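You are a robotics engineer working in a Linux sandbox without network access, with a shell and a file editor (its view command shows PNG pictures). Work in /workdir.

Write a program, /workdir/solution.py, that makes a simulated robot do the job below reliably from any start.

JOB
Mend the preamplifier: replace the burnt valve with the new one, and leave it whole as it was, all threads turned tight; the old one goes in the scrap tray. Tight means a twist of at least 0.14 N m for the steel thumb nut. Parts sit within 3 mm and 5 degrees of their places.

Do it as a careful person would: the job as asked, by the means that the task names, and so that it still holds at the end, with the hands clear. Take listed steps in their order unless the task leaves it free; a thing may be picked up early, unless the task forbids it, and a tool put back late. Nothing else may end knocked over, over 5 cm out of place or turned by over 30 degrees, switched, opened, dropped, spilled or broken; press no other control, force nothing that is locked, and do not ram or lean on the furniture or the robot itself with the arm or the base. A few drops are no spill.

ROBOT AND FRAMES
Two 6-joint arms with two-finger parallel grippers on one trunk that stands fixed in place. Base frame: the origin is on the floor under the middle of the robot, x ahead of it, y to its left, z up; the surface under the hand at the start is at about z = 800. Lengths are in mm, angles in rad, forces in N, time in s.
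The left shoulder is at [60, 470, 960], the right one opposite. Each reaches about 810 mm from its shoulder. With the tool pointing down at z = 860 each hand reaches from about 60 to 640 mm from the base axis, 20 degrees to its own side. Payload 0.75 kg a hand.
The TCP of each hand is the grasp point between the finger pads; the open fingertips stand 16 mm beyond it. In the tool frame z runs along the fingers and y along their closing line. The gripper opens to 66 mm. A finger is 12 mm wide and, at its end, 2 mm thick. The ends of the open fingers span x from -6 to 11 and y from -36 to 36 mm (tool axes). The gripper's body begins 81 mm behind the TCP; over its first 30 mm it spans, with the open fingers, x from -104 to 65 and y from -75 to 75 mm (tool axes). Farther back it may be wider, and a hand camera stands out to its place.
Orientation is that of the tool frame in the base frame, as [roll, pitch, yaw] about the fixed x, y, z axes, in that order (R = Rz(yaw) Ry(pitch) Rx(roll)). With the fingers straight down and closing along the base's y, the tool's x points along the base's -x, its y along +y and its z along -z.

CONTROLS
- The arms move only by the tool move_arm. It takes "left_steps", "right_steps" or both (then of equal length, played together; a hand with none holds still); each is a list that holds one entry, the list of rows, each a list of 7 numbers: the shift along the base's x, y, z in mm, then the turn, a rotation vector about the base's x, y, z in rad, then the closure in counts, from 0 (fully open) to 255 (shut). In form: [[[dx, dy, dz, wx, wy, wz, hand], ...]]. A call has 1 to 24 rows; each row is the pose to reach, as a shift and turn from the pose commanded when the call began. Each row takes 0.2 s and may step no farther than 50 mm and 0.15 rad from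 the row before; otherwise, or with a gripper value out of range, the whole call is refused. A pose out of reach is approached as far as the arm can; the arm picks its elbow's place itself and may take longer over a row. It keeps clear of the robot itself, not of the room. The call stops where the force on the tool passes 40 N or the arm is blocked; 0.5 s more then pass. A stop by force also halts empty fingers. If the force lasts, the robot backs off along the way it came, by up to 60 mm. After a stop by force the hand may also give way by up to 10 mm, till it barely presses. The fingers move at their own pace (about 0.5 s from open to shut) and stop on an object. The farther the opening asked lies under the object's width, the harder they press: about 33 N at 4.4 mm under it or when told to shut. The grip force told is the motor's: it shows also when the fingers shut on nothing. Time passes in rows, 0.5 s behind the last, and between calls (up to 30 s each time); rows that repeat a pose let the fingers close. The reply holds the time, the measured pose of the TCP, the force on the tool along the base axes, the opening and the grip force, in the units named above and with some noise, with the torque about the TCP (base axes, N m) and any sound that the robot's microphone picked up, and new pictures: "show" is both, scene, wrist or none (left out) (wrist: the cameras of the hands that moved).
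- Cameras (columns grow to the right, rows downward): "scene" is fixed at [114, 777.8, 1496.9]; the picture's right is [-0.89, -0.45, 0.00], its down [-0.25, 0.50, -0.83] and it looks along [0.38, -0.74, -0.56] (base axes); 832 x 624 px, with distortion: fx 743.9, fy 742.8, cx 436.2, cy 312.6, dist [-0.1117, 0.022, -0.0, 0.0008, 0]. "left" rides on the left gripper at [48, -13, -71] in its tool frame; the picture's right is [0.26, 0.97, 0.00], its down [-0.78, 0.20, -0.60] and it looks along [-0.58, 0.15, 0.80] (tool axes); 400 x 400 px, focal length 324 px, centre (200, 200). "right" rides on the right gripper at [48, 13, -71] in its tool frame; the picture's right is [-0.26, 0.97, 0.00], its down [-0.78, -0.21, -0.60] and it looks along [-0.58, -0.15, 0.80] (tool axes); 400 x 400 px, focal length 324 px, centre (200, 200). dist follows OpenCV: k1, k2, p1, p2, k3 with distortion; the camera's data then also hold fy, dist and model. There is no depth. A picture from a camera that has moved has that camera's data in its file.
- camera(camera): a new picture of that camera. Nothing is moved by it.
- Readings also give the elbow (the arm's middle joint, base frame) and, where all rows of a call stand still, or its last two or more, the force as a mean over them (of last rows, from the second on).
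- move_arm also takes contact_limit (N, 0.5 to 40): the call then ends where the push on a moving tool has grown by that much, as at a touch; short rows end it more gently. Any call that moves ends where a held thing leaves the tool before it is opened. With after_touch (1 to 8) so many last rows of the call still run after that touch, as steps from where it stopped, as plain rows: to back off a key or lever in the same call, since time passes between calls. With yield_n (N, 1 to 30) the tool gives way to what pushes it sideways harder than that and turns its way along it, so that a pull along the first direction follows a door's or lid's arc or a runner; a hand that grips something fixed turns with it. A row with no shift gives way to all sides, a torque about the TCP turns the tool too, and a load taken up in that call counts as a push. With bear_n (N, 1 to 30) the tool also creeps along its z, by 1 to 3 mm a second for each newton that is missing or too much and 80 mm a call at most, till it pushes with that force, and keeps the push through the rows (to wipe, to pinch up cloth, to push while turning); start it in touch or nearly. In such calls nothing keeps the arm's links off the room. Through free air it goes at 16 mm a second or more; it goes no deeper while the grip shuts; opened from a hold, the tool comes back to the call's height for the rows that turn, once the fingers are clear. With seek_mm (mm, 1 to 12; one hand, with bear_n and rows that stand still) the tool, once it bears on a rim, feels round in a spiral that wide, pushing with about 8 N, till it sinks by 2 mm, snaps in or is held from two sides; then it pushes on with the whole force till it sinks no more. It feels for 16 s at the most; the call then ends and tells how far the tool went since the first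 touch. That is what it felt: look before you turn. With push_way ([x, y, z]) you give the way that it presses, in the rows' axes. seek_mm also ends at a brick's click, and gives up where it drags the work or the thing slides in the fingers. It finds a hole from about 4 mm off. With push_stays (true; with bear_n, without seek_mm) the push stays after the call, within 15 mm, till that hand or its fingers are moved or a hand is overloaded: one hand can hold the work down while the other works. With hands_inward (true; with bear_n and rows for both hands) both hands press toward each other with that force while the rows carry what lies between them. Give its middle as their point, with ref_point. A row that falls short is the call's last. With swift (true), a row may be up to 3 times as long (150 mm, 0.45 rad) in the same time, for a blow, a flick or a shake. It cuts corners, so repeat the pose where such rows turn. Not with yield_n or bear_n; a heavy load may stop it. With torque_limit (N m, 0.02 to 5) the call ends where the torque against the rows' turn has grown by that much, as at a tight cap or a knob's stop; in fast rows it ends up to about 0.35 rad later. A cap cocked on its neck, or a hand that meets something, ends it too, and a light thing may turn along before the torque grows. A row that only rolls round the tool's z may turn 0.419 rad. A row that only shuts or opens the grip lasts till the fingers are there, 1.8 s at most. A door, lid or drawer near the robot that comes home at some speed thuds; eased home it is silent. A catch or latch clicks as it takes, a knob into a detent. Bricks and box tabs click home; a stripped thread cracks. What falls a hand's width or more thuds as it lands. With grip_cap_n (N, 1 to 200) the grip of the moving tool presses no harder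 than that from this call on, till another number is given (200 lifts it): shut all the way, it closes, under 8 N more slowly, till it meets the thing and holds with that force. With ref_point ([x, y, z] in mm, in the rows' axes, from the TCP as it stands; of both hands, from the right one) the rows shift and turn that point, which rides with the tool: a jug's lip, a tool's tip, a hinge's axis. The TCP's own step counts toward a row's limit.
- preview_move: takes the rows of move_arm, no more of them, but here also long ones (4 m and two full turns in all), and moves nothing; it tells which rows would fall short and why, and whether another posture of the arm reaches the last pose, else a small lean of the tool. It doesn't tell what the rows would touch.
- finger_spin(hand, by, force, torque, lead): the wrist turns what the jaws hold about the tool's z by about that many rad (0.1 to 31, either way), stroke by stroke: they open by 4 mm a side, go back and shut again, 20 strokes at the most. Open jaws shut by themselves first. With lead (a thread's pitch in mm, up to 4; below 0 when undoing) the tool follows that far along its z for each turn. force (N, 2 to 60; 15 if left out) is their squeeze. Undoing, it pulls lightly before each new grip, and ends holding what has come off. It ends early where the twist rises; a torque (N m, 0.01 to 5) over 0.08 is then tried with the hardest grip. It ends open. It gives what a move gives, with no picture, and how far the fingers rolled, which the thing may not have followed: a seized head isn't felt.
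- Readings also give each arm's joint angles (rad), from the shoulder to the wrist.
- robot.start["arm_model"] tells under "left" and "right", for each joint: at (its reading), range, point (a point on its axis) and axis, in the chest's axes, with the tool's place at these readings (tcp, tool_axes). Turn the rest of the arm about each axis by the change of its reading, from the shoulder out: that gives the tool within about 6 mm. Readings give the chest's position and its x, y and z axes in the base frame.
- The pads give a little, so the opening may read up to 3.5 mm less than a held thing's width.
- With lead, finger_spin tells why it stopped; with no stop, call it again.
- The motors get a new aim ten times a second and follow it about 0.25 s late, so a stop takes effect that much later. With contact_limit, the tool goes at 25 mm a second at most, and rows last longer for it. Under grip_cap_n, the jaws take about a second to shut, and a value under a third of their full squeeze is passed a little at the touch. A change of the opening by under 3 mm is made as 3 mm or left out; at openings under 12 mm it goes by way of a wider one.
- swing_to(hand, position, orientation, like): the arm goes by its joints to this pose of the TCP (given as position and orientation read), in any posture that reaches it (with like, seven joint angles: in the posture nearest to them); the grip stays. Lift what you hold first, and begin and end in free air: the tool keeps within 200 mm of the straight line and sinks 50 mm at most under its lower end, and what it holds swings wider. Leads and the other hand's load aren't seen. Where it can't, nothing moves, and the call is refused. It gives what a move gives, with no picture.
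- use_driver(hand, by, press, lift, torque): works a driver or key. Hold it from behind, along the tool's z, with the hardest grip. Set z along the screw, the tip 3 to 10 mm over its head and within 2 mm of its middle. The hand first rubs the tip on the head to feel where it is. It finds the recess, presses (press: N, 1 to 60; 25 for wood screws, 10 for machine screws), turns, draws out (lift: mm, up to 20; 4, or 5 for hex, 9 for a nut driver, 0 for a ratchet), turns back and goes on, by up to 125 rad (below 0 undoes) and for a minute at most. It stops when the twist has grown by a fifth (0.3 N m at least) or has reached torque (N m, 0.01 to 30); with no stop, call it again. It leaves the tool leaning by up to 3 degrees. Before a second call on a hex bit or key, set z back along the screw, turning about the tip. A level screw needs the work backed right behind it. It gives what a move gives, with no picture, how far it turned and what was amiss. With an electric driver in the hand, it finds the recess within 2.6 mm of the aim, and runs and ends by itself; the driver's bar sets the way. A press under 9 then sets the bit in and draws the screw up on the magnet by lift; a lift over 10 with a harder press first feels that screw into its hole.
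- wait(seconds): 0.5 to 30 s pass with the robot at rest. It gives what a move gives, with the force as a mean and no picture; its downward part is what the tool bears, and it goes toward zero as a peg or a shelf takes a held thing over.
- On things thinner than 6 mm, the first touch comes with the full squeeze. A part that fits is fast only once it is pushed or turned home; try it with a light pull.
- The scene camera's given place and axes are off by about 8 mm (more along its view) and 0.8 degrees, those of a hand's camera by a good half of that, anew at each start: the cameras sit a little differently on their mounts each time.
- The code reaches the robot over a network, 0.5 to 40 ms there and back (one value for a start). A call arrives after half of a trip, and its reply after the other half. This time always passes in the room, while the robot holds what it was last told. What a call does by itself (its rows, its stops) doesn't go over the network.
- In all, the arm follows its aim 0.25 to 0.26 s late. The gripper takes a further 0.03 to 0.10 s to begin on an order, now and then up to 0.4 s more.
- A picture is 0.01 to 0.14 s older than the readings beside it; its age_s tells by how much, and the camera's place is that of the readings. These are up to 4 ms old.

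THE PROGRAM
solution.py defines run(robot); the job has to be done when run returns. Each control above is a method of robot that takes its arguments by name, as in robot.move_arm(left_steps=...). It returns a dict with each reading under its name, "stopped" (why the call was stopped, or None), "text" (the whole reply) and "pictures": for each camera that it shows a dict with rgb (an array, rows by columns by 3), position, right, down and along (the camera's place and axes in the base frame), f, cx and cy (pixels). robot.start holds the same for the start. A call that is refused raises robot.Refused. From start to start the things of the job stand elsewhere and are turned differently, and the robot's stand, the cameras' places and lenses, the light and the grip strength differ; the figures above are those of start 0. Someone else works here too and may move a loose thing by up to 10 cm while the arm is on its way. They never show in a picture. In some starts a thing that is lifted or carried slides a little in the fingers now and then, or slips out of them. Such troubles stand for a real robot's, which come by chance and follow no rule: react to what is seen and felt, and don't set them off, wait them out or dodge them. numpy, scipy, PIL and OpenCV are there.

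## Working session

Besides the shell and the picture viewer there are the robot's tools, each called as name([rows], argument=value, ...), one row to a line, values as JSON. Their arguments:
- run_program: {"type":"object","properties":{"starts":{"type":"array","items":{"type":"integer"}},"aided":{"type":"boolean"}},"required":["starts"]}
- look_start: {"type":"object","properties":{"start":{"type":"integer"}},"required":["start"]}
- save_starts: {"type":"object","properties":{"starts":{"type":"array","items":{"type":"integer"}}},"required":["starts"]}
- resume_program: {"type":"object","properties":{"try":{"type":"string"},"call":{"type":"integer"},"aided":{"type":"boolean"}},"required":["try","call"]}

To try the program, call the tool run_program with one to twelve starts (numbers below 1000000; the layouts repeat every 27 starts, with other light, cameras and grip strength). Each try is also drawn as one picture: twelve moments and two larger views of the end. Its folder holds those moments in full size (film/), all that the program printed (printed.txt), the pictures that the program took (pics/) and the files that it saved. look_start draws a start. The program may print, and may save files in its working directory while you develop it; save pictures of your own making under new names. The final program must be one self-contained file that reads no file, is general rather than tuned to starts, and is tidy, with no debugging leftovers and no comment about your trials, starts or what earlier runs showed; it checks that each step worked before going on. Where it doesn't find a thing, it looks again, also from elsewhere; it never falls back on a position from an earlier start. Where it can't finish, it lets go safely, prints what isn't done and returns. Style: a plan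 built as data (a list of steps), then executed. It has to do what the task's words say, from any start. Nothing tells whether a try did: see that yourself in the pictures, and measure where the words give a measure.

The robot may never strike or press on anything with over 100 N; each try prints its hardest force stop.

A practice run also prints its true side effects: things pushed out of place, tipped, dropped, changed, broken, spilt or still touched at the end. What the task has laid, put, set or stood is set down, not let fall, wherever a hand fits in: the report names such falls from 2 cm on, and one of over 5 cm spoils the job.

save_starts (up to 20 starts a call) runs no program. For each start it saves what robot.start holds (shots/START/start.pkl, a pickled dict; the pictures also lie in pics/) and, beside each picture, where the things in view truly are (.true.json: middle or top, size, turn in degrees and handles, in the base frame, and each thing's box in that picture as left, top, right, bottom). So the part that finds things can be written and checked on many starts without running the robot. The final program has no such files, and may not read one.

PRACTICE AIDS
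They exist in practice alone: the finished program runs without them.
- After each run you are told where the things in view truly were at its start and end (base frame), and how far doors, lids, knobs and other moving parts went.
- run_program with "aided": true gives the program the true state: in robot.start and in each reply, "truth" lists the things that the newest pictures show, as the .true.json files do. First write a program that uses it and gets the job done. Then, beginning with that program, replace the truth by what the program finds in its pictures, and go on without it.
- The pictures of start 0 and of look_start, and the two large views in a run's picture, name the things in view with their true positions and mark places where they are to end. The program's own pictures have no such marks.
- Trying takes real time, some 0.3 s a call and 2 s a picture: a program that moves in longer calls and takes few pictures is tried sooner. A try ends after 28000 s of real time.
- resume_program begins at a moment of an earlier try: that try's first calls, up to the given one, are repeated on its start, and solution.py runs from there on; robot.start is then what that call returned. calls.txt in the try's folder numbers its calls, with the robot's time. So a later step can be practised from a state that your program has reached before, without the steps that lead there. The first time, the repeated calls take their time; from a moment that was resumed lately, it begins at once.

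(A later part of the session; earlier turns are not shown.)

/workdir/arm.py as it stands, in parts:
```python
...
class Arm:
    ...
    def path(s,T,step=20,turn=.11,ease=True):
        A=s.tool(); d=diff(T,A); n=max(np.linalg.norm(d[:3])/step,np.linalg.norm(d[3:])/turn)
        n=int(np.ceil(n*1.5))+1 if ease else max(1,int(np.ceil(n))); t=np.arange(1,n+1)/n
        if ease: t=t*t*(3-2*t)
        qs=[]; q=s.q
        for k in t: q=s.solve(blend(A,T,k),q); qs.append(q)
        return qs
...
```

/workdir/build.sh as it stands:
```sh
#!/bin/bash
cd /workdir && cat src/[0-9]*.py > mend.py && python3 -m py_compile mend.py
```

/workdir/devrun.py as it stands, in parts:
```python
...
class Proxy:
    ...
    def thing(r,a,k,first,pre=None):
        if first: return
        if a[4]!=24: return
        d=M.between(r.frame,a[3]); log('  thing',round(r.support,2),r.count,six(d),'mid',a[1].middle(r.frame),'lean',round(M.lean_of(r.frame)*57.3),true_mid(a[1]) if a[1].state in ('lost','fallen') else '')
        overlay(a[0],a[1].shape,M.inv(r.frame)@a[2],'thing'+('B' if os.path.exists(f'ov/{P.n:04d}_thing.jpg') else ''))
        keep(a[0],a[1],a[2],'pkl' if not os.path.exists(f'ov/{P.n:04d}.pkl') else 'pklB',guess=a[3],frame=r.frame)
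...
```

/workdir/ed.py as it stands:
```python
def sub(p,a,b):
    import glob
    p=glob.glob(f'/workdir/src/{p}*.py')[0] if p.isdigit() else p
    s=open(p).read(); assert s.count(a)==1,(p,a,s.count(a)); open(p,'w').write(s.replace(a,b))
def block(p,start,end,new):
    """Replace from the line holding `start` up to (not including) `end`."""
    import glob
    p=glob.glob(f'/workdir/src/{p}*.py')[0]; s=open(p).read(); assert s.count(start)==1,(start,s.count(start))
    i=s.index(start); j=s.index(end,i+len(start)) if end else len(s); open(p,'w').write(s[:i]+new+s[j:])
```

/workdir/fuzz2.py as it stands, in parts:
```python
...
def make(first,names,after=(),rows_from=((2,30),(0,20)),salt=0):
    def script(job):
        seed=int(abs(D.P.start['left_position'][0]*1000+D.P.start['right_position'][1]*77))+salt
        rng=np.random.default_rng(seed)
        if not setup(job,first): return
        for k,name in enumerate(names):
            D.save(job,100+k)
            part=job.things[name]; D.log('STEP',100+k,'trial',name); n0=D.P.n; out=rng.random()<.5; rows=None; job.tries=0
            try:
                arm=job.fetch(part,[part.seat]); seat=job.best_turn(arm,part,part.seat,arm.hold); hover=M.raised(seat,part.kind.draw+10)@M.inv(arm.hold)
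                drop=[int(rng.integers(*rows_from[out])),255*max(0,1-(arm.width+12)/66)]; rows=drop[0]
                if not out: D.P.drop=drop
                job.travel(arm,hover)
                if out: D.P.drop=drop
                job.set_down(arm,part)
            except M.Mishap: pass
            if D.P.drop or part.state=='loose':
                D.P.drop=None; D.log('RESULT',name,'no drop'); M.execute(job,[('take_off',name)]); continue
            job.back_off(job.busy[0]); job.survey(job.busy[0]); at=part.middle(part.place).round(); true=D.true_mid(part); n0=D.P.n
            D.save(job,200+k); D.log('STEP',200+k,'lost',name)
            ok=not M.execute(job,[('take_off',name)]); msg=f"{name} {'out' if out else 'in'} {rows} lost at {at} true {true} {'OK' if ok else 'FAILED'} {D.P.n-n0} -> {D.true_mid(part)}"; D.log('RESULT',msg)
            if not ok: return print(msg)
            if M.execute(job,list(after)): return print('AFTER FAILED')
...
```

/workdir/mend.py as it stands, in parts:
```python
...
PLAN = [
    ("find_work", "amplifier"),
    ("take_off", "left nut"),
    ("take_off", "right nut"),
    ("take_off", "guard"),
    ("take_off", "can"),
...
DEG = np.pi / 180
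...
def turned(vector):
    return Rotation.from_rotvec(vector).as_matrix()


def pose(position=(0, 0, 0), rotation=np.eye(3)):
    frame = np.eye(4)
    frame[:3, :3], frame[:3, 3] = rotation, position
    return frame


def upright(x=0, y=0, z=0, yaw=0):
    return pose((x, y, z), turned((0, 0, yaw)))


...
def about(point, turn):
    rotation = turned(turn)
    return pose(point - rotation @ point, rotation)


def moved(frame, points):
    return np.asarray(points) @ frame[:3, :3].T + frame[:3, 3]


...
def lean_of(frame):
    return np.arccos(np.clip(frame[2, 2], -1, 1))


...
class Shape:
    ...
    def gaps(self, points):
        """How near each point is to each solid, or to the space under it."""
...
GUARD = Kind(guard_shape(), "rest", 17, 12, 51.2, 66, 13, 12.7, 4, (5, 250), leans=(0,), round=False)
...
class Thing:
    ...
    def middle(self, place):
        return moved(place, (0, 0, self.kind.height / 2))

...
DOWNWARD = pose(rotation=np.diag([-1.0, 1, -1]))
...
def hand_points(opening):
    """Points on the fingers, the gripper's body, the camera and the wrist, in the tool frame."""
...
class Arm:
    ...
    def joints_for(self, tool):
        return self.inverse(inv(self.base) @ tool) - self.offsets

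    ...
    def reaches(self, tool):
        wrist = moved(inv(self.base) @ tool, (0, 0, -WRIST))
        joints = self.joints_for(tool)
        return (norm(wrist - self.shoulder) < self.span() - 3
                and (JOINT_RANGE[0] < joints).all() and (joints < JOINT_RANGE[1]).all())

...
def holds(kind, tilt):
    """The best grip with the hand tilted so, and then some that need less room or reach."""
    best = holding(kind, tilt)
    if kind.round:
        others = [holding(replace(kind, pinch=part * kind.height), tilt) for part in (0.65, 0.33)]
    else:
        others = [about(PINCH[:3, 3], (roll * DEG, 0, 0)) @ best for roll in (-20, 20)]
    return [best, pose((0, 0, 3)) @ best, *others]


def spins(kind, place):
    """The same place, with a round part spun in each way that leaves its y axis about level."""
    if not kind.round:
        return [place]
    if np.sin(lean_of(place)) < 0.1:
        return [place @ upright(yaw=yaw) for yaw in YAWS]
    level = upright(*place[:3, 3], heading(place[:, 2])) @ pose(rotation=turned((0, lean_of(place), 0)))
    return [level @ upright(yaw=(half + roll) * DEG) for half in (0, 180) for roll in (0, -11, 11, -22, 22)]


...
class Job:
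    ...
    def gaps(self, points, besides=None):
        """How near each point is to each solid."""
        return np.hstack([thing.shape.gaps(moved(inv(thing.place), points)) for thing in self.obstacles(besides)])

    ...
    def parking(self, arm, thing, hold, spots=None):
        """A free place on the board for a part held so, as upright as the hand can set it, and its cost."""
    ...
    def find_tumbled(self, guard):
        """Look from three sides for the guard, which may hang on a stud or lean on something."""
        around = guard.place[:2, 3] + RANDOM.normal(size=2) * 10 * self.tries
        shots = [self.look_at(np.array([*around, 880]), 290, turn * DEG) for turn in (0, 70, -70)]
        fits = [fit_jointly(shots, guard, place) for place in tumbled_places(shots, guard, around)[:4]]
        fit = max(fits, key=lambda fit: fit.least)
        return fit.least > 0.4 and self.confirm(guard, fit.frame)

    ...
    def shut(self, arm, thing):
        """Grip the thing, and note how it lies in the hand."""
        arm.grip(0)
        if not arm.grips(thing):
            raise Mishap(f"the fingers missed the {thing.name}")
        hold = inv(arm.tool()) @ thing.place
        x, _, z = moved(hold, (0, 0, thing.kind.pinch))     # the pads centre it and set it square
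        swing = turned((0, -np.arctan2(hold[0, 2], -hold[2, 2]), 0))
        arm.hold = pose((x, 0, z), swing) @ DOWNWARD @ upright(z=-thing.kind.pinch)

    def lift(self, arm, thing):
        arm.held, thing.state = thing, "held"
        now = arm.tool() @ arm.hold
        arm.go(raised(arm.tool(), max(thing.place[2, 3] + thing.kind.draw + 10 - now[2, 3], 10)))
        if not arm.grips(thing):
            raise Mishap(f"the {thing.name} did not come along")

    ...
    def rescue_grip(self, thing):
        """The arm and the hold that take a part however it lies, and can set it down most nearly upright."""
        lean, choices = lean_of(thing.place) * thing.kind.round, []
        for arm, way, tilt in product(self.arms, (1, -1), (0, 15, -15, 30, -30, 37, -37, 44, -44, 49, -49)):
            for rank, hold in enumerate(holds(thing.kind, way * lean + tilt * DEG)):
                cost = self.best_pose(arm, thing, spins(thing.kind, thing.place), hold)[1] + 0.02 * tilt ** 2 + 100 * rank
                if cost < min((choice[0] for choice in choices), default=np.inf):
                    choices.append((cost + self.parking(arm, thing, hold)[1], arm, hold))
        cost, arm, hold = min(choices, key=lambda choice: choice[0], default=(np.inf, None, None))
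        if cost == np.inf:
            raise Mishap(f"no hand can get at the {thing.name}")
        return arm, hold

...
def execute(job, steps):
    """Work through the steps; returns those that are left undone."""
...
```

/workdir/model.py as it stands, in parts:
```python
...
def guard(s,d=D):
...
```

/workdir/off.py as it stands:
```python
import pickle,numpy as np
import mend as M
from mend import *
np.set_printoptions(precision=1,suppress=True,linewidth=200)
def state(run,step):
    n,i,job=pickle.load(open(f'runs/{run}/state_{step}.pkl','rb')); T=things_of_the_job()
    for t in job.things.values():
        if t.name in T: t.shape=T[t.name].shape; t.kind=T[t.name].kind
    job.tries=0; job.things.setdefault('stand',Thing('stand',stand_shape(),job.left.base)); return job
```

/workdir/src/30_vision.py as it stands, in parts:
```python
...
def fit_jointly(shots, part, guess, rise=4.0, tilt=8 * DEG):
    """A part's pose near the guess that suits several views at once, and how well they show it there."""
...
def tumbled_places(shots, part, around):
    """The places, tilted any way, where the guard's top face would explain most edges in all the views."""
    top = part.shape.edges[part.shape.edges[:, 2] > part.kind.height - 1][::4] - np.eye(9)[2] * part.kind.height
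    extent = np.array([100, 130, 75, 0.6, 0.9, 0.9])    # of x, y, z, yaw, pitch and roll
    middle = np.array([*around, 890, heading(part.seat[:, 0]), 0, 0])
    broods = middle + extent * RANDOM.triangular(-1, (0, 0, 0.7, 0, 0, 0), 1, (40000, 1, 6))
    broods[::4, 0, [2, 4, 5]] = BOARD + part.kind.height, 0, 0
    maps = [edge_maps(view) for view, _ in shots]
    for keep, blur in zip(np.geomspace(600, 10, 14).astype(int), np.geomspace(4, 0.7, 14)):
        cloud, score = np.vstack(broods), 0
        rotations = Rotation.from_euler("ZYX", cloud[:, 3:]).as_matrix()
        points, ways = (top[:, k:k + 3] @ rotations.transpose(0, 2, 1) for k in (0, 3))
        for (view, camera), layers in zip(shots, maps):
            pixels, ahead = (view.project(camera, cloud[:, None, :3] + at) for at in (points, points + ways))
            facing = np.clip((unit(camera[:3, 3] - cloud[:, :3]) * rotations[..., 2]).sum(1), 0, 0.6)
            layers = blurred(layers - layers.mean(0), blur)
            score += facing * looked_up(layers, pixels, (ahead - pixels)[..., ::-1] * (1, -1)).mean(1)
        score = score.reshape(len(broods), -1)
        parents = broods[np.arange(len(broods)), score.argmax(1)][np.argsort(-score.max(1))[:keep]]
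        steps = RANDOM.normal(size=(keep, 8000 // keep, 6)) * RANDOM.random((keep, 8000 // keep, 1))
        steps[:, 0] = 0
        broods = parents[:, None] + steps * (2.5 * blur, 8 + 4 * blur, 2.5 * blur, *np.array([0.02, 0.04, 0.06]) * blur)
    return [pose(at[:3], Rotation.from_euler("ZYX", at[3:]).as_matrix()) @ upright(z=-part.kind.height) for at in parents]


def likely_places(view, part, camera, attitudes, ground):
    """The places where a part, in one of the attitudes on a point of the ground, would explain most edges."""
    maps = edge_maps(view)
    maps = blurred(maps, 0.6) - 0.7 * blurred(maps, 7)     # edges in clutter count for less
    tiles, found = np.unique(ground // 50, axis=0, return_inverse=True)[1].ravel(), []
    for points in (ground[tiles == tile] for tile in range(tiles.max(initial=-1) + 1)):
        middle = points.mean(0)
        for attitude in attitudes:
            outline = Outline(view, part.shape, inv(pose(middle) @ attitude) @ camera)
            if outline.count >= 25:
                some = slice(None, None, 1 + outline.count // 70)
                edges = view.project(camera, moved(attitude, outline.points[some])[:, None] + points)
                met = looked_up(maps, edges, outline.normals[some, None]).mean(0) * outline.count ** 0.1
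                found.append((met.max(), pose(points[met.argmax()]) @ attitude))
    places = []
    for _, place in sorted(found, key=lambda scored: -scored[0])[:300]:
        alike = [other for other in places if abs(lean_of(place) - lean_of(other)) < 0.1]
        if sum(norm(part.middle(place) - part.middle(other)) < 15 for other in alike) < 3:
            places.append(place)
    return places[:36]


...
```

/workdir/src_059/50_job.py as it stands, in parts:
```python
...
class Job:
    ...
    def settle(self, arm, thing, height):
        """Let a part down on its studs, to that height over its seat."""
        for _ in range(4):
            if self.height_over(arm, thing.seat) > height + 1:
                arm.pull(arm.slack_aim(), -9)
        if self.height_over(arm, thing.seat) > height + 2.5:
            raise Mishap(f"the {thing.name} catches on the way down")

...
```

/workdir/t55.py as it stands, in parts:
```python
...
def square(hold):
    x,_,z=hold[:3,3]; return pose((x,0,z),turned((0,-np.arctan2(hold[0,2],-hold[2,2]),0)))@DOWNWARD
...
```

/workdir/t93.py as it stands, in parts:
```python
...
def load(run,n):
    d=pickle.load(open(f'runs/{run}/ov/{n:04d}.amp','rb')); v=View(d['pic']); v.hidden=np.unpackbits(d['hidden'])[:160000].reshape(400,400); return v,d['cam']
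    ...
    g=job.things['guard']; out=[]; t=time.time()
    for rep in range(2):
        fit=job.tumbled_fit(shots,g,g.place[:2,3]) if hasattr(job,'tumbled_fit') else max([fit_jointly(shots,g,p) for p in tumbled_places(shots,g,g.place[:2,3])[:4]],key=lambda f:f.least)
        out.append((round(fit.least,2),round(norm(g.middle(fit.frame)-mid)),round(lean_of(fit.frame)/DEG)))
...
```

```bash
cd /workdir; python3 - <<'E'
from ed import *
sub('30','extent = np.array([100, 130, 75, 0.6, 0.9, 0.9])','extent = np.array([100, 130, 75, 0.6, 0.9, 1.3])')
sub('50','''        fits = [fit_jointly(shots, guard, place) for place in tumbled_places(shots, guard, around)[:4]]
        fit = max(fits, key=lambda fit: fit.least)
        return''','''        fit = fit_tumbled(shots, guard, around)
        return''')
sub('30','''def likely_places(''','''def fit_tumbled(shots, guard, around):
    """The guard's pose, from the likeliest places and from these rolled about its length."""
    rolls = [about(guard.middle(np.eye(4)), (roll * DEG, 0, 0)) for roll in (0, -18, 18)]
    places = tumbled_places(shots, guard, around)[:6:2]
    return max((fit_jointly(shots, guard, place @ roll) for place, roll in product(places, rolls)),
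               key=lambda fit: fit.least)


def likely_places(''')
sub('50','''for roll in (-20, 20)]''','''for roll in (-20, 20, -35, 35)]''')
sub('t93.py',"job.tumbled_fit(shots,g,g.place[:2,3]) if hasattr(job,'tumbled_fit') else max([fit_jointly(shots,g,p) for p in tumbled_places(shots,g,g.place[:2,3])[:4]],key=lambda f:f.least)","fit_tumbled(shots,g,g.place[:2,3])")
sub('t93.py','range(2)','range(4)')
E
./build.sh; python3 t93.py 11
```

```text
062_start110 201 [3.0, 220.0, 837.0] 11 [(0.73, 1.0, 11.0), (0.73, 1.0, 11.0), (0.74, 1.0, 11.0), (0.74, 1.0, 11.0)] ('left', 12, 1) 27
062_start115 202 [-6.0, 208.0, 838.0] 12 [(0.84, 1.0, 12.0), (0.84, 1.0, 12.0), (0.84, 1.0, 12.0), (0.84, 1.0, 12.0)] ('left', 13, 1) 30
062_start116 201 [-1.0, 199.0, 839.0] 12 [(0.71, 2.0, 12.0), (0.72, 2.0, 12.0), (0.71, 2.0, 12.0), (0.71, 2.0, 12.0)] ('left', 13, 1) 29
062_start116 202 [-8.0, 64.0, 922.0] 67 [(0.77, 1.0, 67.0), (0.77, 1.0, 67.0), (0.77, 1.0, 67.0), (0.77, 1.0, 67.0)] NO GRIP 27
062_start117 201 [-2.0, 205.0, 839.0] 12 [(0.87, 2.0, 12.0), (0.87, 2.0, 12.0), (0.87, 2.0, 12.0), (0.87, 2.0, 12.0)] ('left', 12, 1) 28
062_start117 203 [-1.0, 0.0, 947.0] 44 [(0.94, 1.0, 44.0), (0.94, 1.0, 44.0), (0.94, 1.0, 44.0), (0.94, 1.0, 43.0)] ('left', 45, 16) 28
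062_start118 201 [8.0, 218.0, 838.0] 11 [(0.75, 1.0, 11.0), (0.75, 1.0, 11.0), (0.74, 1.0, 11.0), (0.74, 1.0, 11.0)] ('left', 12, 1) 27
062_start119 202 [8.0, 32.0, 921.0] 53 [(0.87, 0.0, 53.0), (0.87, 0.0, 53.0), (0.87, 0.0, 53.0), (0.87, 0.0, 53.0)] ('left', 59, 45) 28
062_start120 201 [17.0, 172.0, 851.0] 21 [(0.84, 1.0, 21.0), (0.84, 1.0, 21.0), (0.84, 1.0, 21.0), (0.84, 1.0, 21.0)] ('left', 22, 1) 28
```

```bash
cd /workdir; cat > t94.py <<'E'
from t93 import *
for run,step,ns,(mid,tilt) in cases:
    if tilt<40: continue
    job=state(run,step); shots=[load(run,n) for n in ns]; g=job.things['guard']; g.place=fit_tumbled(shots,g,g.place[:2,3]).frame; g.state='fallen'
    print(run,g.place[:3,:3].round(2).tolist())
    for arm in job.arms:
      for rank,hold in enumerate(holds(GUARD,0)):
       for flip in (0,np.pi):
        tool=g.place@upright(yaw=flip)@inv(hold); hand=hand_points(66); gaps=job.gaps(moved(tool,hand),g).min(1)
        if lean_of(tool)>115*DEG: print('  ',arm.side,rank,round(flip),round(180-lean_of(tool)/DEG),arm.reaches(tool),(arm.joints_for(tool)/DEG).round(),gaps.min().round(1),hand[gaps.argmin()],moved(tool,hand[gaps.argmin()]),round(job.parking(arm,g,hold)[1]))
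E
python3 t94.py
```

```text
062_start116 [[-0.19, 0.35, -0.92], [-0.95, -0.31, 0.08], [-0.25, 0.89, 0.39]]Traceback (most recent call last):
  File "/workdir/t94.py", line 10, in <module>
    if lean_of(tool)>115*DEG: print('  ',arm.side,rank,round(flip),round(180-lean_of(tool)/DEG),arm.reaches(tool),(arm.joints_for(tool)/DEG).round(),gaps.min().round(1),hand[gaps.argmin()],moved(tool,hand[gaps.argmin()]),round(job.parking(arm,g,hold)[1]))
                                                                                                                                                                                                                             ~~~~~^^^^^^^^^^^^^^^^^^^^^^^^^^^^
OverflowError: cannot convert float infinity to integer
```

```bash
cd /workdir; sed -i 's/round(job.parking(arm,g,hold)\[1\])/np.round(job.parking(arm,g,hold)[1])/' t94.py; python3 t94.py
```

```text
062_start116 [[-0.19, 0.35, -0.92], [-0.95, -0.31, 0.08], [-0.25, 0.89, 0.39]]
   left 2 0 48 True [ 49.  -7. 140. -71.  34.   1.] 12.4 [-1.4 33.  16. ] [ 13.8  49.4 940.5] inf
   left 3 3 49 False [ 49.  -7. 140. -71.  36. 181.] 12.3 [  8.2 -33.   16. ] [ 13.8  48.7 940.3] inf
   left 4 0 34 True [ 46.  -5. 130. -40.  41. -31.] 10.9 [-1.4 33.  16. ] [ 18.1  50.5 932.9] inf
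   left 5 3 35 True [ 45.  -5. 130. -41.  42. 150.] 10.8 [  8.2 -33.   16. ] [ 18.2  49.9 932.7] inf
   right 2 0 48 False [  77.   71.   11.  -46.   84. -175.] 12.4 [-1.4 33.  16. ] [ 13.8  49.4 940.5] inf
   right 3 3 49 False [ 77.  71.  11. -46.  83.   4.] 12.3 [  8.2 -33.   16. ] [ 13.8  48.7 940.3] inf
   right 4 0 34 False [ 74.  69.  11. -30.  84. 179.] 10.9 [-1.4 33.  16. ] [ 18.1  50.5 932.9] inf
   right 5 3 35 False [ 74.  69.  11. -30.  83.  -1.] 10.8 [  8.2 -33.   16. ] [ 18.2  49.9 932.7] inf
062_start117 [[-0.0, 0.73, 0.68], [-1.0, -0.0, -0.0], [0.0, -0.68, 0.73]]
   left 0 0 43 True [ 27.  42.  56.  26. 120. -60.] 7.6 [-1.4 33.  16. ] [ 21.4  -4.  920.7] 103.0
   left 0 3 43 False [ 27.  42.  56.  24. 120. 120.] 7.7 [  8.2 -33.   16. ] [ 21.3  -5.  920.6] 103.0
   left 1 0 43 False [ 27.  42.  55.  26. 120. -59.] 9.8 [-1.4 33.  16. ] [ 23.4  -4.  922.9] 58.0
   left 1 3 43 False [ 27.  42.  55.  24. 121. 120.] 9.9 [  8.2 -33.   16. ] [ 23.3  -5.1 922.8] 58.0
   left 2 0 63 False [ 25.  57.  39.  40. 138. -50.] 0.0 [ 8.2 33.  16. ] [ 10.7   5.4 915.7] inf
   left 2 3 23 True [ 30.  28.  73.  14. 100. 118.] 17.7 [  8.2 -33.   16. ] [ 29.6  -5.2 928.9] inf
   left 3 0 23 True [ 30.  28.  73.  16.  99. -61.] 17.7 [-1.4 33.  16. ] [ 29.7  -3.9 929. ] inf
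   left 3 3 63 False [ 25.  57.  39.  39. 139. 129.] 0.0 [  8.2 -33.   16. ] [ 10.6  -4.9 915.7] inf
   left 4 3 8 True [ 33.  18.  85.   7.  84. 121.] 25.4 [  8.2 -33.   16. ] [ 33.7  -5.3 936.7] inf
   left 5 0 8 True [ 33.  18.  85.   8.  83. -58.] 25.3 [-1.4 33.  16. ] [ 33.8  -3.8 936.8] inf
   right 0 0 43 False [ 53.  69.  11.  46. 121. 157.] 7.6 [-1.4 33.  16. ] [ 21.4  -4.  920.7] inf
   right 0 3 43 False [ 53.  69.  11.  46. 119. -23.] 7.7 [  8.2 -33.   16. ] [ 21.3  -5.  920.6] inf
   right 1 0 43 False [ 53.  69.  11.  46. 121. 157.] 9.8 [-1.4 33.  16. ] [ 23.4  -4.  922.9] inf
   right 1 3 43 False [ 53.  69.  11.  46. 120. -23.] 9.9 [  8.2 -33.   16. ] [ 23.3  -5.1 922.8] inf
   right 2 0 63 False [ 51.  73.  11.  66. 126. 164.] 0.0 [ 8.2 33.  16. ] [ 10.7   5.4 915.7] inf
   right 2 3 23 False [ 57.  66.  11.  27. 113. -27.] 17.7 [  8.2 -33.   16. ] [ 29.6  -5.2 928.9] inf
   right 3 0 23 False [ 57.  66.  11.  26. 114. 152.] 17.7 [-1.4 33.  16. ] [ 29.7  -3.9 929. ] inf
   right 3 3 63 False [ 51.  73.  11.  66. 124. -16.] 0.0 [  8.2 -33.   16. ] [ 10.6  -4.9 915.7] inf
   right 4 3 8 False [ 60.  65.  11.  13. 107. -28.] 25.4 [  8.2 -33.   16. ] [ 33.7  -5.3 936.7] inf
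   right 5 0 8 False [ 60.  65.  11.  12. 108. 151.] 25.3 [-1.4 33.  16. ] [ 33.8  -3.8 936.8] inf
062_start119 [[0.06, 0.6, 0.79], [-0.99, 0.13, -0.02], [-0.11, -0.79, 0.61]]
   left 0 0 52 False [ 31.  71.  12.  35. 140. -33.] 0.0 [-14.   50.8 -19. ] [ 65.2  21.7 898.4] 96.0
   left 0 3 53 False [ 31.  71.  12.  33. 141. 146.] 0.0 [ 15.2 -50.8 -19. ] [ 64.7  25.4 898.5] 96.0
   left 1 0 52 False [ 31.  71.  12.  35. 140. -33.] 0.0 [-12.2  48.5 -14. ] [ 62.1  23.2 899.1] 51.0
   left 1 3 53 False [ 31.  71.  12.  33. 141. 146.] 0.0 [ 14.2 -48.5 -14. ] [ 61.7  26.1 899.2] 51.0
   left 2 3 33 False [ 35.  66.  12.  16. 131. 137.] 3.3 [ 13.2 -46.3  -9. ] [ 60.2  25.5 912.2] inf
   left 3 0 33 False [ 35.  66.  12.  17. 130. -42.] 3.2 [-10.4  46.3  -9. ] [ 60.6  23.6 912.2] inf
   left 4 3 19 False [ 38.  53.  31.   4. 113. 132.] 11.0 [ 11.2 -41.8   1. ] [ 53.7  26.6 917.2] inf
   left 5 0 18 False [ 38.  54.  31.   5. 112. -47.] 10.9 [-6.8 41.8  1. ] [ 53.9  26.2 917.3] inf
   right 0 0 52 False [ 47.  73.  11.  50. 127. 150.] 0.0 [-14.   50.8 -19. ] [ 65.2  21.7 898.4] inf
   right 0 3 53 False [ 47.  73.  11.  51. 125. -29.] 0.0 [ 15.2 -50.8 -19. ] [ 64.7  25.4 898.5] inf
   right 1 0 52 False [ 47.  73.  11.  50. 127. 150.] 0.0 [-12.2  48.5 -14. ] [ 62.1  23.2 899.1] inf
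   right 1 3 53 False [ 47.  73.  11.  51. 126. -29.] 0.0 [ 14.2 -48.5 -14. ] [ 61.7  26.1 899.2] inf
   right 2 3 33 False [ 49.  69.  11.  33. 116. -34.] 3.3 [ 13.2 -46.3  -9. ] [ 60.2  25.5 912.2] inf
   right 3 0 33 False [ 49.  69.  11.  32. 117. 145.] 3.2 [-10.4  46.3  -9. ] [ 60.6  23.6 912.2] inf
   right 4 3 19 False [ 52.  67.  11.  21. 108. -35.] 11.0 [ 11.2 -41.8   1. ] [ 53.7  26.6 917.2] inf
   right 5 0 18 False [ 52.  67.  11.  20. 109. 144.] 10.9 [-6.8 41.8  1. ] [ 53.9  26.2 917.3] inf
```

```bash
cd /workdir; python3 - <<'E'
from ed import *
sub('50','''def spins(kind, place):''','''def squared(kind, hold):
    """The hold once the pads have centred the part and set it square."""
    x, _, z = moved(hold, (0, 0, kind.pinch))
    swing = turned((0, -np.arctan2(hold[0, 2], -hold[2, 2]), 0))
    return pose((x, 0, z), swing) @ DOWNWARD @ upright(z=-kind.pinch)


def spins(kind, place):''')
block('50','''        hold = inv(arm.tool()) @ thing.place
        x, _, z''','''
    def lift(''','''        arm.hold = squared(thing.kind, inv(arm.tool()) @ thing.place)
''')
sub('50','''choices.append((cost + self.parking(arm, thing, hold)[1], arm, hold))''','''choices.append((cost + self.parking(arm, thing, squared(thing.kind, hold))[1], arm, hold))''')
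E
./build.sh; sed -i 's/range(4)/range(1)/' t93.py; python3 t93.py 20; grep -n "STEP 202" runs/062_start11[69]/trace.txt
cat > solution.py <<'F'
import sys; sys.path.insert(0,'/workdir')
def run(robot):
    import devrun,mend
    devrun.run(robot,resume=('062_start116',202),attempts=4,script=lambda job:print(mend.execute(job,[('take_off','guard'),('put_on','guard')])))
F
```

```text
062_start116 202 [-8.0, 64.0, 922.0] 67 [(0.77, 1.0, 67.0)] ('left', 48, 20) 8
062_start117 203 [-1.0, 0.0, 947.0] 44 [(0.94, 1.0, 43.0)] ('left', 45, 16) 7
062_start119 202 [8.0, 32.0, 921.0] 53 [(0.87, 0.0, 53.0)] ('left', 17, 38) 7
062_start120 201 [17.0, 172.0, 851.0] 21 [(0.84, 1.0, 21.0)] ('left', 22, 1) 8
runs/062_start116/trace.txt:261: 417   675 STEP 202 lost guard
runs/062_start119/trace.txt:269: 443   714 STEP 202 lost guard
```

resume_program(try="062_start116", call=417, aided=true)

```text
start 116: the program ran to its end; ended at 833 s after 92 calls; force stops 0; side effects: none; picture: runs/067_start116/film.png
truly, at the start (base frame, mm): valve guard middle [390.0, 215.0, 933.0], turned -90.0 degrees; tall valve middle [390.0, 265.0, 898.0], turned -90.0 degrees; tall valve middle [390.0, 165.0, 898.0], turned -90.0 degrees; new valve middle [310.0, 5.0, 846.0], turned 90.0 degrees; screening can middle [390.0, 215.0, 891.0], turned -90.0 degrees; steel thumb nut middle [390.0, 305.0, 949.0], turned -90.0 degrees; steel thumb nut middle [390.0, 125.0, 949.0], turned -90.0 degrees; burnt valve middle [390.0, 215.0, 889.0], turned -90.0 degrees; scrap tray top [440.0, -5.0, 819.0], turned 90.0 degrees; preamplifier chassis middle [414.0, 215.0, 884.0], turned -90.0 degrees; repair board middle [380.0, 245.0, 813.0], turned -90.0 degrees; preamplifier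 leaflet middle [648.0, 356.0, 933.0], turned -95.0 degrees; map sheet middle [350.0, -480.0, 800.0], its own corners [[455.0, -331.0, 800.0], [245.0, -331.0, 800.0], [245.0, -628.0, 800.0], [455.0, -628.0, 800.0]], 100% lying open; scrap tray middle [440.0, -5.0, 828.0], turned 90.0 degrees; magnifying glass middle [585.0, -565.0, 809.0], turned 177.0 degrees
truly, at the end (base frame, mm): valve guard middle [385.0, 219.0, 933.0], turned -91.0 degrees; tall valve middle [387.0, 268.0, 898.0], turned -91.0 degrees; tall valve middle [385.0, 168.0, 898.0], turned -91.0 degrees; new valve middle [310.0, 5.0, 846.0], turned 90.0 degrees; screening can middle [386.0, 218.0, 891.0], turned -91.0 degrees; steel thumb nut middle [325.0, 401.0, 822.0], turned 37.0 degrees; steel thumb nut middle [325.0, 534.0, 822.0], turned -100.0 degrees; burnt valve middle [386.0, 218.0, 889.0], turned -91.0 degrees; scrap tray top [440.0, -5.0, 819.0], turned 90.0 degrees; preamplifier chassis middle [410.0, 217.0, 884.0], turned -91.0 degrees; repair board middle [380.0, 245.0, 813.0], turned -90.0 degrees; scrap tray middle [440.0, -5.0, 828.0], turned 90.0 degrees; preamplifier leaflet middle [648.0, 356.0, 933.0], turned -95.0 degrees; map sheet middle [350.0, -480.0, 800.0], its own corners [[455.0, -331.0, 800.0], [245.0, -331.0, 800.0], [245.0, -628.0, 800.0], [455.0, -628.0, 800.0]], 100% lying open; magnifying glass middle [585.0, -565.0, 809.0], turned 177.0 degrees; box tag middle [600.0, -435.0, 800.0], turned -95.0 degrees
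RESUME MISMATCH right 0.011
[]
DONE
calls 509 time 833.3 real 161
```

```bash
cd /workdir; python3 - <<'E'
from ed import *
sub('fuzz2.py','''            part=job.things[name]; D.log''','''            if isinstance(name,tuple):
                D.log('STEP',100+k,*name)
                if M.execute(job,[name]): return print('STEP FAILED',name)
                continue
            part=job.things[name]; D.log''')
E
cat > solution.py <<'F'
import sys; sys.path.insert(0,'/workdir')
def run(robot):
    import devrun,fuzz2,mend
    devrun.run(robot,attempts=3,script=fuzz2.make(mend.PLAN[:5],['can']*2+['burnt valve']*2+[mend.PLAN[5]]+['new valve']*2+mend.PLAN[6:8],rows_from=((2,28),(0,16))))
F
```

```text
(no output)
```

run_program(starts=[121,122,123,124,125,126], aided=true)

```text
start 121: the program ran to its end; ended at 3554 s after 1675 calls; force stops 0; side effects: none; picture: runs/068_start121/film.png
truly, at the start (base frame, mm): valve guard middle [490.0, 165.0, 933.0], turned -90.0 degrees; tall valve middle [490.0, 215.0, 898.0], turned -90.0 degrees; tall valve middle [490.0, 115.0, 898.0], turned -90.0 degrees; new valve middle [410.0, -45.0, 846.0], turned 90.0 degrees; screening can middle [490.0, 165.0, 891.0], turned -90.0 degrees; steel thumb nut middle [490.0, 255.0, 949.0], turned -90.0 degrees; steel thumb nut middle [490.0, 75.0, 949.0], turned -90.0 degrees; scrap tray top [504.0, -68.0, 819.0], turned 81.0 degrees; preamplifier chassis middle [514.0, 165.0, 884.0], turned -90.0 degrees; repair board middle [480.0, 195.0, 813.0], turned -90.0 degrees; scrap tray middle [504.0, -68.0, 828.0], turned 81.0 degrees
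truly, at the end (base frame, mm): valve guard middle [500.0, 415.0, 823.0], turned -90.0 degrees; tall valve middle [492.0, 114.0, 898.0], turned -90.0 degrees; new valve middle [418.0, 186.0, 825.0], turned 156.0 degrees; screening can middle [397.0, 212.0, 845.0], turned -43.0 degrees; steel thumb nut middle [432.0, 352.0, 822.0], turned 35.0 degrees; steel thumb nut middle [436.0, 483.0, 822.0], turned -157.0 degrees; map sheet middle [450.0, -530.0, 800.0], its own corners [[555.0, -381.0, 800.0], [345.0, -381.0, 800.0], [345.0, -678.0, 800.0], [555.0, -678.0, 800.0]], 100% lying open; repair board middle [480.0, 195.0, 813.0], turned -90.0 degrees
take_off burnt valve: the burnt valve is nowhere to be seen
take_off burnt valve: the burnt valve is nowhere to be seen
take_off new valve: the new valve is nowhere to be seen
take_off new valve: the new valve is nowhere to be seen
take_off new valve: the new valve is nowhere to be seen
new valve in 13 lost at [-77.  27. 927.] true [([-74.0, 22.0, 825.0], 90)] FAILED 414 -> [([-74.0, 22.0, 825.0], 90)]
DONE
calls 1675 time 3554.0 real 3334

start 122: the program ran to its end; ended at 650 s after 386 calls; force stops 0; side effects: none; picture: runs/068_start122/film.png
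truly, at the start (base frame, mm): valve guard middle [440.0, 165.0, 933.0], turned -90.0 degrees; tall valve middle [440.0, 215.0, 898.0], turned -90.0 degrees; tall valve middle [440.0, 115.0, 898.0], turned -90.0 degrees; new valve middle [360.0, -45.0, 846.0], turned 90.0 degrees; screening can middle [440.0, 165.0, 891.0], turned -90.0 degrees; steel thumb nut middle [440.0, 255.0, 949.0], turned -90.0 degrees; steel thumb nut middle [440.0, 75.0, 949.0], turned -90.0 degrees; scrap tray top [490.0, -55.0, 819.0], turned 90.0 degrees; preamplifier chassis middle [464.0, 165.0, 884.0], turned -90.0 degrees; repair board middle [430.0, 195.0, 813.0], turned -90.0 degrees; scrap tray middle [490.0, -55.0, 828.0], turned 90.0 degrees; preamplifier leaflet middle [684.0, 336.0, 933.0], turned -90.0 degrees
truly, at the end (base frame, mm): valve guard middle [444.0, 420.0, 823.0], turned -91.0 degrees; tall valve middle [437.0, 217.0, 898.0], turned -91.0 degrees; tall valve middle [436.0, 117.0, 898.0], turned -91.0 degrees; new valve middle [360.0, -45.0, 846.0], turned 90.0 degrees; screening can middle [343.0, 219.0, 845.0], turned -134.0 degrees; steel thumb nut middle [375.0, 352.0, 822.0], turned 37.0 degrees; steel thumb nut middle [376.0, 484.0, 822.0], turned 39.0 degrees; burnt valve middle [471.0, 138.0, 871.0], turned -136.0 degrees; map sheet middle [400.0, -530.0, 800.0], its own corners [[505.0, -381.0, 800.0], [295.0, -381.0, 800.0], [295.0, -678.0, 800.0], [505.0, -678.0, 800.0]], 100% lying open; repair board middle [430.0, 195.0, 813.0], turned -90.0 degrees; preamplifier chassis middle [461.0, 167.0, 884.0], turned -91.0 degrees
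take_off burnt valve: no hand can get at the burnt valve
take_off burnt valve: no hand can get at the burnt valve
take_off burnt valve: no hand can get at the burnt valve
burnt valve in 7 lost at [-26.  -0. 932.] true [([35.0, -28.0, 871.0], 90)] FAILED 29 -> [([35.0, -28.0, 871.0], 90)]
DONE
calls 386 time 649.5 real 741

start 123: the program ran to its end; ended at 749 s after 435 calls; force stops 0; side effects: none; picture: runs/068_start123/film.png
truly, at the start (base frame, mm): valve guard middle [390.0, 65.0, 933.0], turned -90.0 degrees; tall valve middle [390.0, 115.0, 898.0], turned -90.0 degrees; tall valve middle [390.0, 15.0, 898.0], turned -90.0 degrees; new valve middle [310.0, -145.0, 846.0], turned 90.0 degrees; screening can middle [390.0, 65.0, 891.0], turned -90.0 degrees; steel thumb nut middle [390.0, 155.0, 949.0], turned -90.0 degrees; steel thumb nut middle [390.0, -25.0, 949.0], turned -90.0 degrees; burnt valve middle [390.0, 65.0, 889.0], turned -90.0 degrees; scrap tray top [440.0, -155.0, 819.0], turned 90.0 degrees; preamplifier chassis middle [414.0, 65.0, 884.0], turned -90.0 degrees; repair board middle [380.0, 95.0, 813.0], turned -90.0 degrees; scrap tray middle [440.0, -155.0, 828.0], turned 90.0 degrees; preamplifier leaflet middle [630.0, 230.0, 933.0], turned -90.0 degrees
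truly, at the end (base frame, mm): valve guard middle [397.0, 318.0, 823.0], turned -90.0 degrees; tall valve middle [392.0, 116.0, 898.0], turned -90.0 degrees; tall valve middle [392.0, 16.0, 898.0], turned -90.0 degrees; new valve middle [310.0, -145.0, 846.0], turned 90.0 degrees; screening can middle [298.0, 115.0, 845.0], turned -50.0 degrees; steel thumb nut middle [298.0, -41.0, 822.0], turned 112.0 degrees; burnt valve middle [427.0, 38.0, 871.0], turned -139.0 degrees; scrap tray top [440.0, -155.0, 819.0], turned 90.0 degrees; map sheet middle [350.0, -630.0, 800.0], its own corners [[455.0, -481.0, 800.0], [245.0, -481.0, 800.0], [245.0, -778.0, 800.0], [455.0, -778.0, 800.0]], 100% lying open; loan card middle [580.0, 500.0, 801.0], turned -180.0 degrees; scrap tray middle [440.0, -155.0, 828.0], turned 90.0 degrees
take_off burnt valve: no hand can get at the burnt valve
take_off burnt valve: no hand can get at the burnt valve
take_off burnt valve: no hand can get at the burnt valve
burnt valve in 4 lost at [  1.  -2. 942.] true [([35.0, -28.0, 871.0], 90)] FAILED 28 -> [([35.0, -28.0, 871.0], 90)]
DONE
calls 435 time 748.7 real 840

start 124: the program ran to its end; ended at 1624 s after 789 calls; force stops 0; side effects: none; picture: runs/068_start124/film.png
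truly, at the start (base frame, mm): valve guard middle [390.0, 65.0, 933.0], turned -90.0 degrees; tall valve middle [390.0, 115.0, 898.0], turned -90.0 degrees; tall valve middle [390.0, 15.0, 898.0], turned -90.0 degrees; new valve middle [310.0, -145.0, 846.0], turned 90.0 degrees; screening can middle [390.0, 65.0, 891.0], turned -90.0 degrees; steel thumb nut middle [390.0, 155.0, 949.0], turned -90.0 degrees; steel thumb nut middle [390.0, -25.0, 949.0], turned -90.0 degrees; burnt valve middle [390.0, 65.0, 889.0], turned -90.0 degrees; scrap tray top [301.0, -225.0, 819.0], turned -88.0 degrees; scrap tray middle [301.0, -225.0, 828.0], turned -88.0 degrees; preamplifier chassis middle [414.0, 65.0, 884.0], turned -90.0 degrees; repair board middle [380.0, 95.0, 813.0], turned -90.0 degrees; preamplifier leaflet middle [630.0, 230.0, 933.0], turned -90.0 degrees
truly, at the end (base frame, mm): valve guard middle [399.0, 317.0, 823.0], turned -90.0 degrees; tall valve middle [391.0, 115.0, 898.0], turned -90.0 degrees; tall valve middle [391.0, 15.0, 898.0], turned -90.0 degrees; screening can middle [298.0, 114.0, 845.0], turned 85.0 degrees; steel thumb nut middle [331.0, 251.0, 822.0], turned 37.0 degrees; burnt valve middle [299.0, -233.0, 829.0], turned 145.0 degrees; scrap tray top [301.0, -225.0, 819.0], turned -88.0 degrees; scrap tray middle [301.0, -225.0, 828.0], turned -88.0 degrees; map sheet middle [350.0, -630.0, 800.0], its own corners [[455.0, -481.0, 800.0], [245.0, -481.0, 800.0], [245.0, -778.0, 800.0], [455.0, -778.0, 800.0]], 100% lying open; loan card middle [580.0, 500.0, 801.0], turned -180.0 degrees; booklet middle [600.0, -360.0, 803.0], turned -97.0 degrees
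take_off new valve: the new valve is nowhere to be seen
take_off new valve: the new valve is nowhere to be seen
take_off new valve: the new valve is nowhere to be seen
new valve in 3 lost at [ -82. -214.  923.] true [([-52.0, -196.0, 832.0], 115)] FAILED 275 -> [([-52.0, -196.0, 832.0], 115)]
DONE
calls 789 time 1623.7 real 1608

start 125: the program ran to its end; ended at 612 s after 394 calls; force stops 0; side effects: none; picture: runs/068_start125/film.png
truly, at the start (base frame, mm): valve guard middle [490.0, 165.0, 933.0], turned -90.0 degrees; tall valve middle [490.0, 215.0, 898.0], turned -90.0 degrees; tall valve middle [490.0, 115.0, 898.0], turned -90.0 degrees; new valve middle [410.0, -45.0, 846.0], turned 90.0 degrees; screening can middle [490.0, 165.0, 891.0], turned -90.0 degrees; steel thumb nut middle [490.0, 255.0, 949.0], turned -90.0 degrees; steel thumb nut middle [490.0, 75.0, 949.0], turned -90.0 degrees; scrap tray top [514.0, -39.0, 819.0], turned -77.0 degrees; scrap tray middle [514.0, -39.0, 828.0], turned -77.0 degrees; preamplifier chassis middle [514.0, 165.0, 884.0], turned -90.0 degrees; repair board middle [480.0, 195.0, 813.0], turned -90.0 degrees
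truly, at the end (base frame, mm): valve guard middle [498.0, 413.0, 823.0], turned -90.0 degrees; tall valve middle [490.0, 215.0, 898.0], turned -90.0 degrees; tall valve middle [490.0, 115.0, 898.0], turned -90.0 degrees; new valve middle [410.0, -45.0, 846.0], turned 90.0 degrees; screening can middle [396.0, 214.0, 845.0], turned -99.0 degrees; steel thumb nut middle [431.0, 349.0, 822.0], turned 51.0 degrees; steel thumb nut middle [430.0, 479.0, 822.0], turned 14.0 degrees; burnt valve middle [523.0, 139.0, 871.0], turned -137.0 degrees; map sheet middle [450.0, -530.0, 800.0], its own corners [[555.0, -381.0, 800.0], [345.0, -381.0, 800.0], [345.0, -678.0, 800.0], [555.0, -678.0, 800.0]], 100% lying open; repair board middle [480.0, 195.0, 813.0], turned -90.0 degrees
take_off burnt valve: no hand can get at the burnt valve
take_off burnt valve: no hand can get at the burnt valve
take_off burnt valve: no hand can get at the burnt valve
burnt valve out 4 lost at [-26.   0. 944.] true [([33.0, -26.0, 871.0], 90)] FAILED 26 -> [([33.0, -26.0, 871.0], 90)]
DONE
calls 394 time 611.9 real 706

start 126: the program ran to its end; ended at 2065 s after 1020 calls; force stops 0; side effects: new valve on the floor; picture: runs/068_start126/film.png
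truly, at the start (base frame, mm): valve guard middle [390.0, 15.0, 933.0], turned -90.0 degrees; tall valve middle [390.0, 65.0, 898.0], turned -90.0 degrees; tall valve middle [390.0, -35.0, 898.0], turned -90.0 degrees; new valve middle [310.0, -195.0, 846.0], turned 90.0 degrees; screening can middle [390.0, 15.0, 891.0], turned -90.0 degrees; steel thumb nut middle [390.0, 105.0, 949.0], turned -90.0 degrees; steel thumb nut middle [390.0, -75.0, 949.0], turned -90.0 degrees; burnt valve middle [390.0, 15.0, 889.0], turned -90.0 degrees; scrap tray top [413.0, -198.0, 819.0], turned 71.0 degrees; preamplifier chassis middle [414.0, 15.0, 884.0], turned -90.0 degrees; scrap tray middle [413.0, -198.0, 828.0], turned 71.0 degrees; repair board middle [380.0, 45.0, 813.0], turned -90.0 degrees; preamplifier leaflet middle [644.0, 171.0, 933.0], turned -89.0 degrees
truly, at the end (base frame, mm): valve guard middle [406.0, 263.0, 823.0], turned -91.0 degrees; tall valve middle [394.0, 65.0, 898.0], turned -91.0 degrees; tall valve middle [392.0, -35.0, 898.0], turned -91.0 degrees; new valve middle [288.0, 101.0, 10.0], turned -160.0 degrees; screening can middle [297.0, 69.0, 845.0], turned 60.0 degrees; steel thumb nut middle [336.0, 198.0, 822.0], turned -99.0 degrees; steel thumb nut middle [299.0, -91.0, 822.0], turned 111.0 degrees; burnt valve middle [410.0, -199.0, 829.0], turned 102.0 degrees; scrap tray top [413.0, -198.0, 819.0], turned 71.0 degrees; scrap tray middle [413.0, -198.0, 828.0], turned 71.0 degrees; map sheet middle [350.0, -680.0, 800.0], its own corners [[455.0, -531.0, 800.0], [245.0, -531.0, 800.0], [245.0, -828.0, 800.0], [455.0, -828.0, 800.0]], 100% lying open; loan card middle [580.0, 450.0, 801.0], turned -180.0 degrees; booklet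 middle [600.0, -410.0, 803.0], turned -97.0 degrees; booklet middle [600.0, -410.0, 801.0], turned -86.0 degrees
take_off new valve: the new valve is nowhere to be seen
take_off new valve: the new valve is nowhere to be seen
take_off new valve: the new valve is nowhere to be seen
new valve out 2 lost at [  1.   2. 928.] true [([-106.0, 84.0, 10.0], 90)] FAILED 410 -> [([-106.0, 84.0, 10.0], 90)]
DONE
calls 1020 time 2065.0 real 2015
```

```bash
cd /workdir; cat runs/0[3-6]*/printed.txt | grep ": " | sed 's/stopped in row [0-9]* (\(left\|right\) hand): //; s/; the commanded.*//' | cut -c1-90 | sort | uniq -c | sort -rn | head -50; grep -h RESULT runs/068*/trace.txt | cut -c1-150
```

```text
     10 put_on guard: the guard catches on the way down
      9 take_off new valve: the new valve is nowhere to be seen
      9 take_off burnt valve: no hand can get at the burnt valve
      6 put_on right nut: the right nut is not where it was
      5 take_off left nut: no hand can get at the left nut
      5 take_off guard: the guard is nowhere to be seen
      5 take_off guard: no hand can get at the guard
      5 put_on left nut: the left nut is not where it was
      5 put_on guard: the held thing left the tool
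      3 take_off left nut: the held thing left the tool
      3 take_off left nut: out of reach
      3 put_on right nut: the fingers do not get round the right nut
      3 put_on new valve: the new valve does not go onto its seat
      2 take_off right nut: the held thing left the tool
      2 take_off right nut: no hand can get at the right nut
      2 take_off new valve: no hand can get at the new valve
      2 take_off guard: the amplifier is not where it was
      2 take_off can: no hand can get at the can
      2 take_off burnt valve: the burnt valve is nowhere to be seen
      2 put_on right nut: the held thing left the tool
      2 put_on left nut: the left nut is nowhere to be seen
      2 put_on left nut: the held thing left the tool
      2 put_on left nut: the fingers lost the left nut
      2 find_work amplifier: the amplifier is not where it was
      1 {'stopped': None, 'text': "left hand would fall short: row 1, 2, 3 (row 1: the arm would m
      1 time_s: 267.7
      1 take_off right nut: the fingers do not get round the right nut
      1 take_off left nut: the left nut is nowhere to be seen
      1 take_off left nut: DEV DROP
      1 take_off guard: the held thing left the tool
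      1 right_position: [302.9, -444.2, 1134.5]
      1 right_orientation: [-3.129, 0.022, 3.058]
      1 right_ft_torque: [0.01, 0.0,
      1 right_contact_force: [-0.1, 0.0, 0.6]
      1 put_on right nut: the right nut is nowhere to be seen
      1 put_on right nut: the force on the tool passed its limit at 40 N (the readings are from af
      1 put_on right nut: the fingers lost the right nut
      1 put_on right nut: the arm was blocked
      1 put_on right nut: the amplifier is not where it was
      1 put_on guard: the guard is nowhere to be seen
      1 put_on guard: the guard is not where it was
      1 put_on guard: the guard did not come along
      1 mend.Mishap: the amplifier is not where it was
      1 left_position: [313.8, 194.3, 857.8]
      1 left_orientation: [2.988, -0.876, 0.112]
      1 left_joint angles: [1.208, 0.222, 0.0, 2.37, -1.508, 0.777, -0.613]
      1 left_grip_width: 19.4
      1 left_grip_force: 32.9
      1 left_ft_torque: [0.09, -0.04, 0.21]
      1 left_elbow: [104.1, 354.0, 1240.1]
 302   459 RESULT can in 15 lost at [ -1.   0. 968.] true [([0.0, 0.0, 892.0], 0)] OK 38 -> [([-94.0, 50.0, 845.0], 0)]
 416   677 RESULT can in 13 lost at [  0.  -1. 965.] true [([-137.0, 2.0, 829.0], 90)] OK 93 -> [([-94.0, 47.0, 845.0], 0)]
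 758  1482 RESULT burnt valve out 15 lost at [-70.  -1. 930.] true [] OK 317 -> [([-95.0, 109.0, 841.0], 0)]
1132  2342 RESULT burnt valve out 4 lost at [ -9.  -0. 944.] true [([28.0, 37.0, 871.0], 90)] OK 348 -> [([-94.0, 109.0, 841.0], 0)]
1243  2526 RESULT new valve out 15 lost at [-73.   1. 929.] true [([-72.0, 1.0, 841.0], 0)] OK 35 -> [([-94.0, 109.0, 841.0], 0)]
1675  3554 RESULT new valve in 13 lost at [-77.  27. 927.] true [([-74.0, 22.0, 825.0], 90)] FAILED 414 -> [([-74.0, 22.0, 825.0], 90)]
 284   476 RESULT can in 12 lost at [  0.   1. 964.] true [([-108.0, -4.0, 845.0], 180)] OK 39 -> [([-93.0, 49.0, 845.0], 180)]
 333   555 RESULT can out 12 lost at [-81.  13. 934.] true [([-75.0, 1.0, 845.0], 180)] OK 29 -> [([-94.0, 50.0, 845.0], 180)]
 386   650 RESULT burnt valve in 7 lost at [-26.  -0. 932.] true [([35.0, -28.0, 871.0], 90)] FAILED 29 -> [([35.0, -28.0, 871.0], 90)]
 302   514 RESULT can in 5 lost at [-75.   1. 955.] true [([-117.0, -16.0, 829.0], 90)] OK 64 -> [([-94.0, 49.0, 845.0], 0)]
 385   660 RESULT can out 7 lost at [-74.   1. 969.] true [([-92.0, -38.0, 829.0], 90)] OK 65 -> [([-94.0, 49.0, 845.0], 0)]
 435   749 RESULT burnt valve in 4 lost at [  1.  -2. 942.] true [([35.0, -28.0, 871.0], 90)] FAILED 28 -> [([35.0, -28.0, 871.0], 90)]
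 304   512 RESULT can in 4 lost at [-74.   1. 955.] true [([-114.0, -8.0, 829.0], 90)] OK 60 -> [([-94.0, 50.0, 845.0], 0)]
 350   587 RESULT can in 27 lost at [-74.   0. 953.] true [([-73.0, -1.0, 845.0], 0)] OK 26 -> [([-93.0, 49.0, 845.0], 0)]
 398   666 RESULT burnt valve out 7 lost at [-71.  -1. 931.] true [([-39.0, -1.0, 887.0], 0)] OK 28 -> [([-93.0, 111.0, 841.0], 0)]
 447   745 RESULT burnt valve in 20 lost at [-71.   1. 932.] true [] OK 28 -> [([-92.0, 112.0, 841.0], 0)]
 789  1624 RESULT new valve in 3 lost at [ -82. -214.  923.] true [([-52.0, -196.0, 832.0], 115)] FAILED 275 -> [([-52.0, -196.0, 832.0], 115)]
 286   443 RESULT can out 3 lost at [-27.   0. 976.] true [([0.0, 0.0, 892.0], 0)] OK 31 -> [([-95.0, 50.0, 845.0], 0)]
 340   524 RESULT can out 2 lost at [-10.  -0. 969.] true [([0.0, 0.0, 892.0], 0)] OK 30 -> [([-94.0, 49.0, 845.0], 0)]
 394   612 RESULT burnt valve out 4 lost at [-26.   0. 944.] true [([33.0, -26.0, 871.0], 90)] FAILED 26 -> [([33.0, -26.0, 871.0], 90)]
 338   566 RESULT can out 7 lost at [-75.  -1. 967.] true [([-78.0, -45.0, 829.0], 90)] OK 96 -> [([-94.0, 49.0, 845.0], 0)]
 393   646 RESULT can out 0 lost at [  4.   1. 969.] true [([0.0, 0.0, 892.0], 0)] OK 34 -> [([-97.0, 52.0, 845.0], 0)]
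 452   735 RESULT burnt valve out 7 lost at [-68.   2. 940.] true [([-37.0, 0.0, 887.0], 0)] OK 32 -> [([-93.0, 109.0, 841.0], 0)]
 504   818 RESULT burnt valve out 9 lost at [-68.   0. 930.] true [([-68.0, 2.0, 841.0], 0)] OK 34 -> [([-94.0, 109.0, 841.0], 0)]
 591   967 RESULT new valve out 11 lost at [-71.  -1. 910.] true [([-70.0, -0.0, 841.0], 0)] OK 36 -> [([-92.0, 108.0, 841.0], 0)]
1020  2065 RESULT new valve out 2 lost at [  1.   2. 928.] true [([-106.0, 84.0, 10.0], 90)] FAILED 410 -> [([-106.0, 84.0, 10.0], 90)]
```

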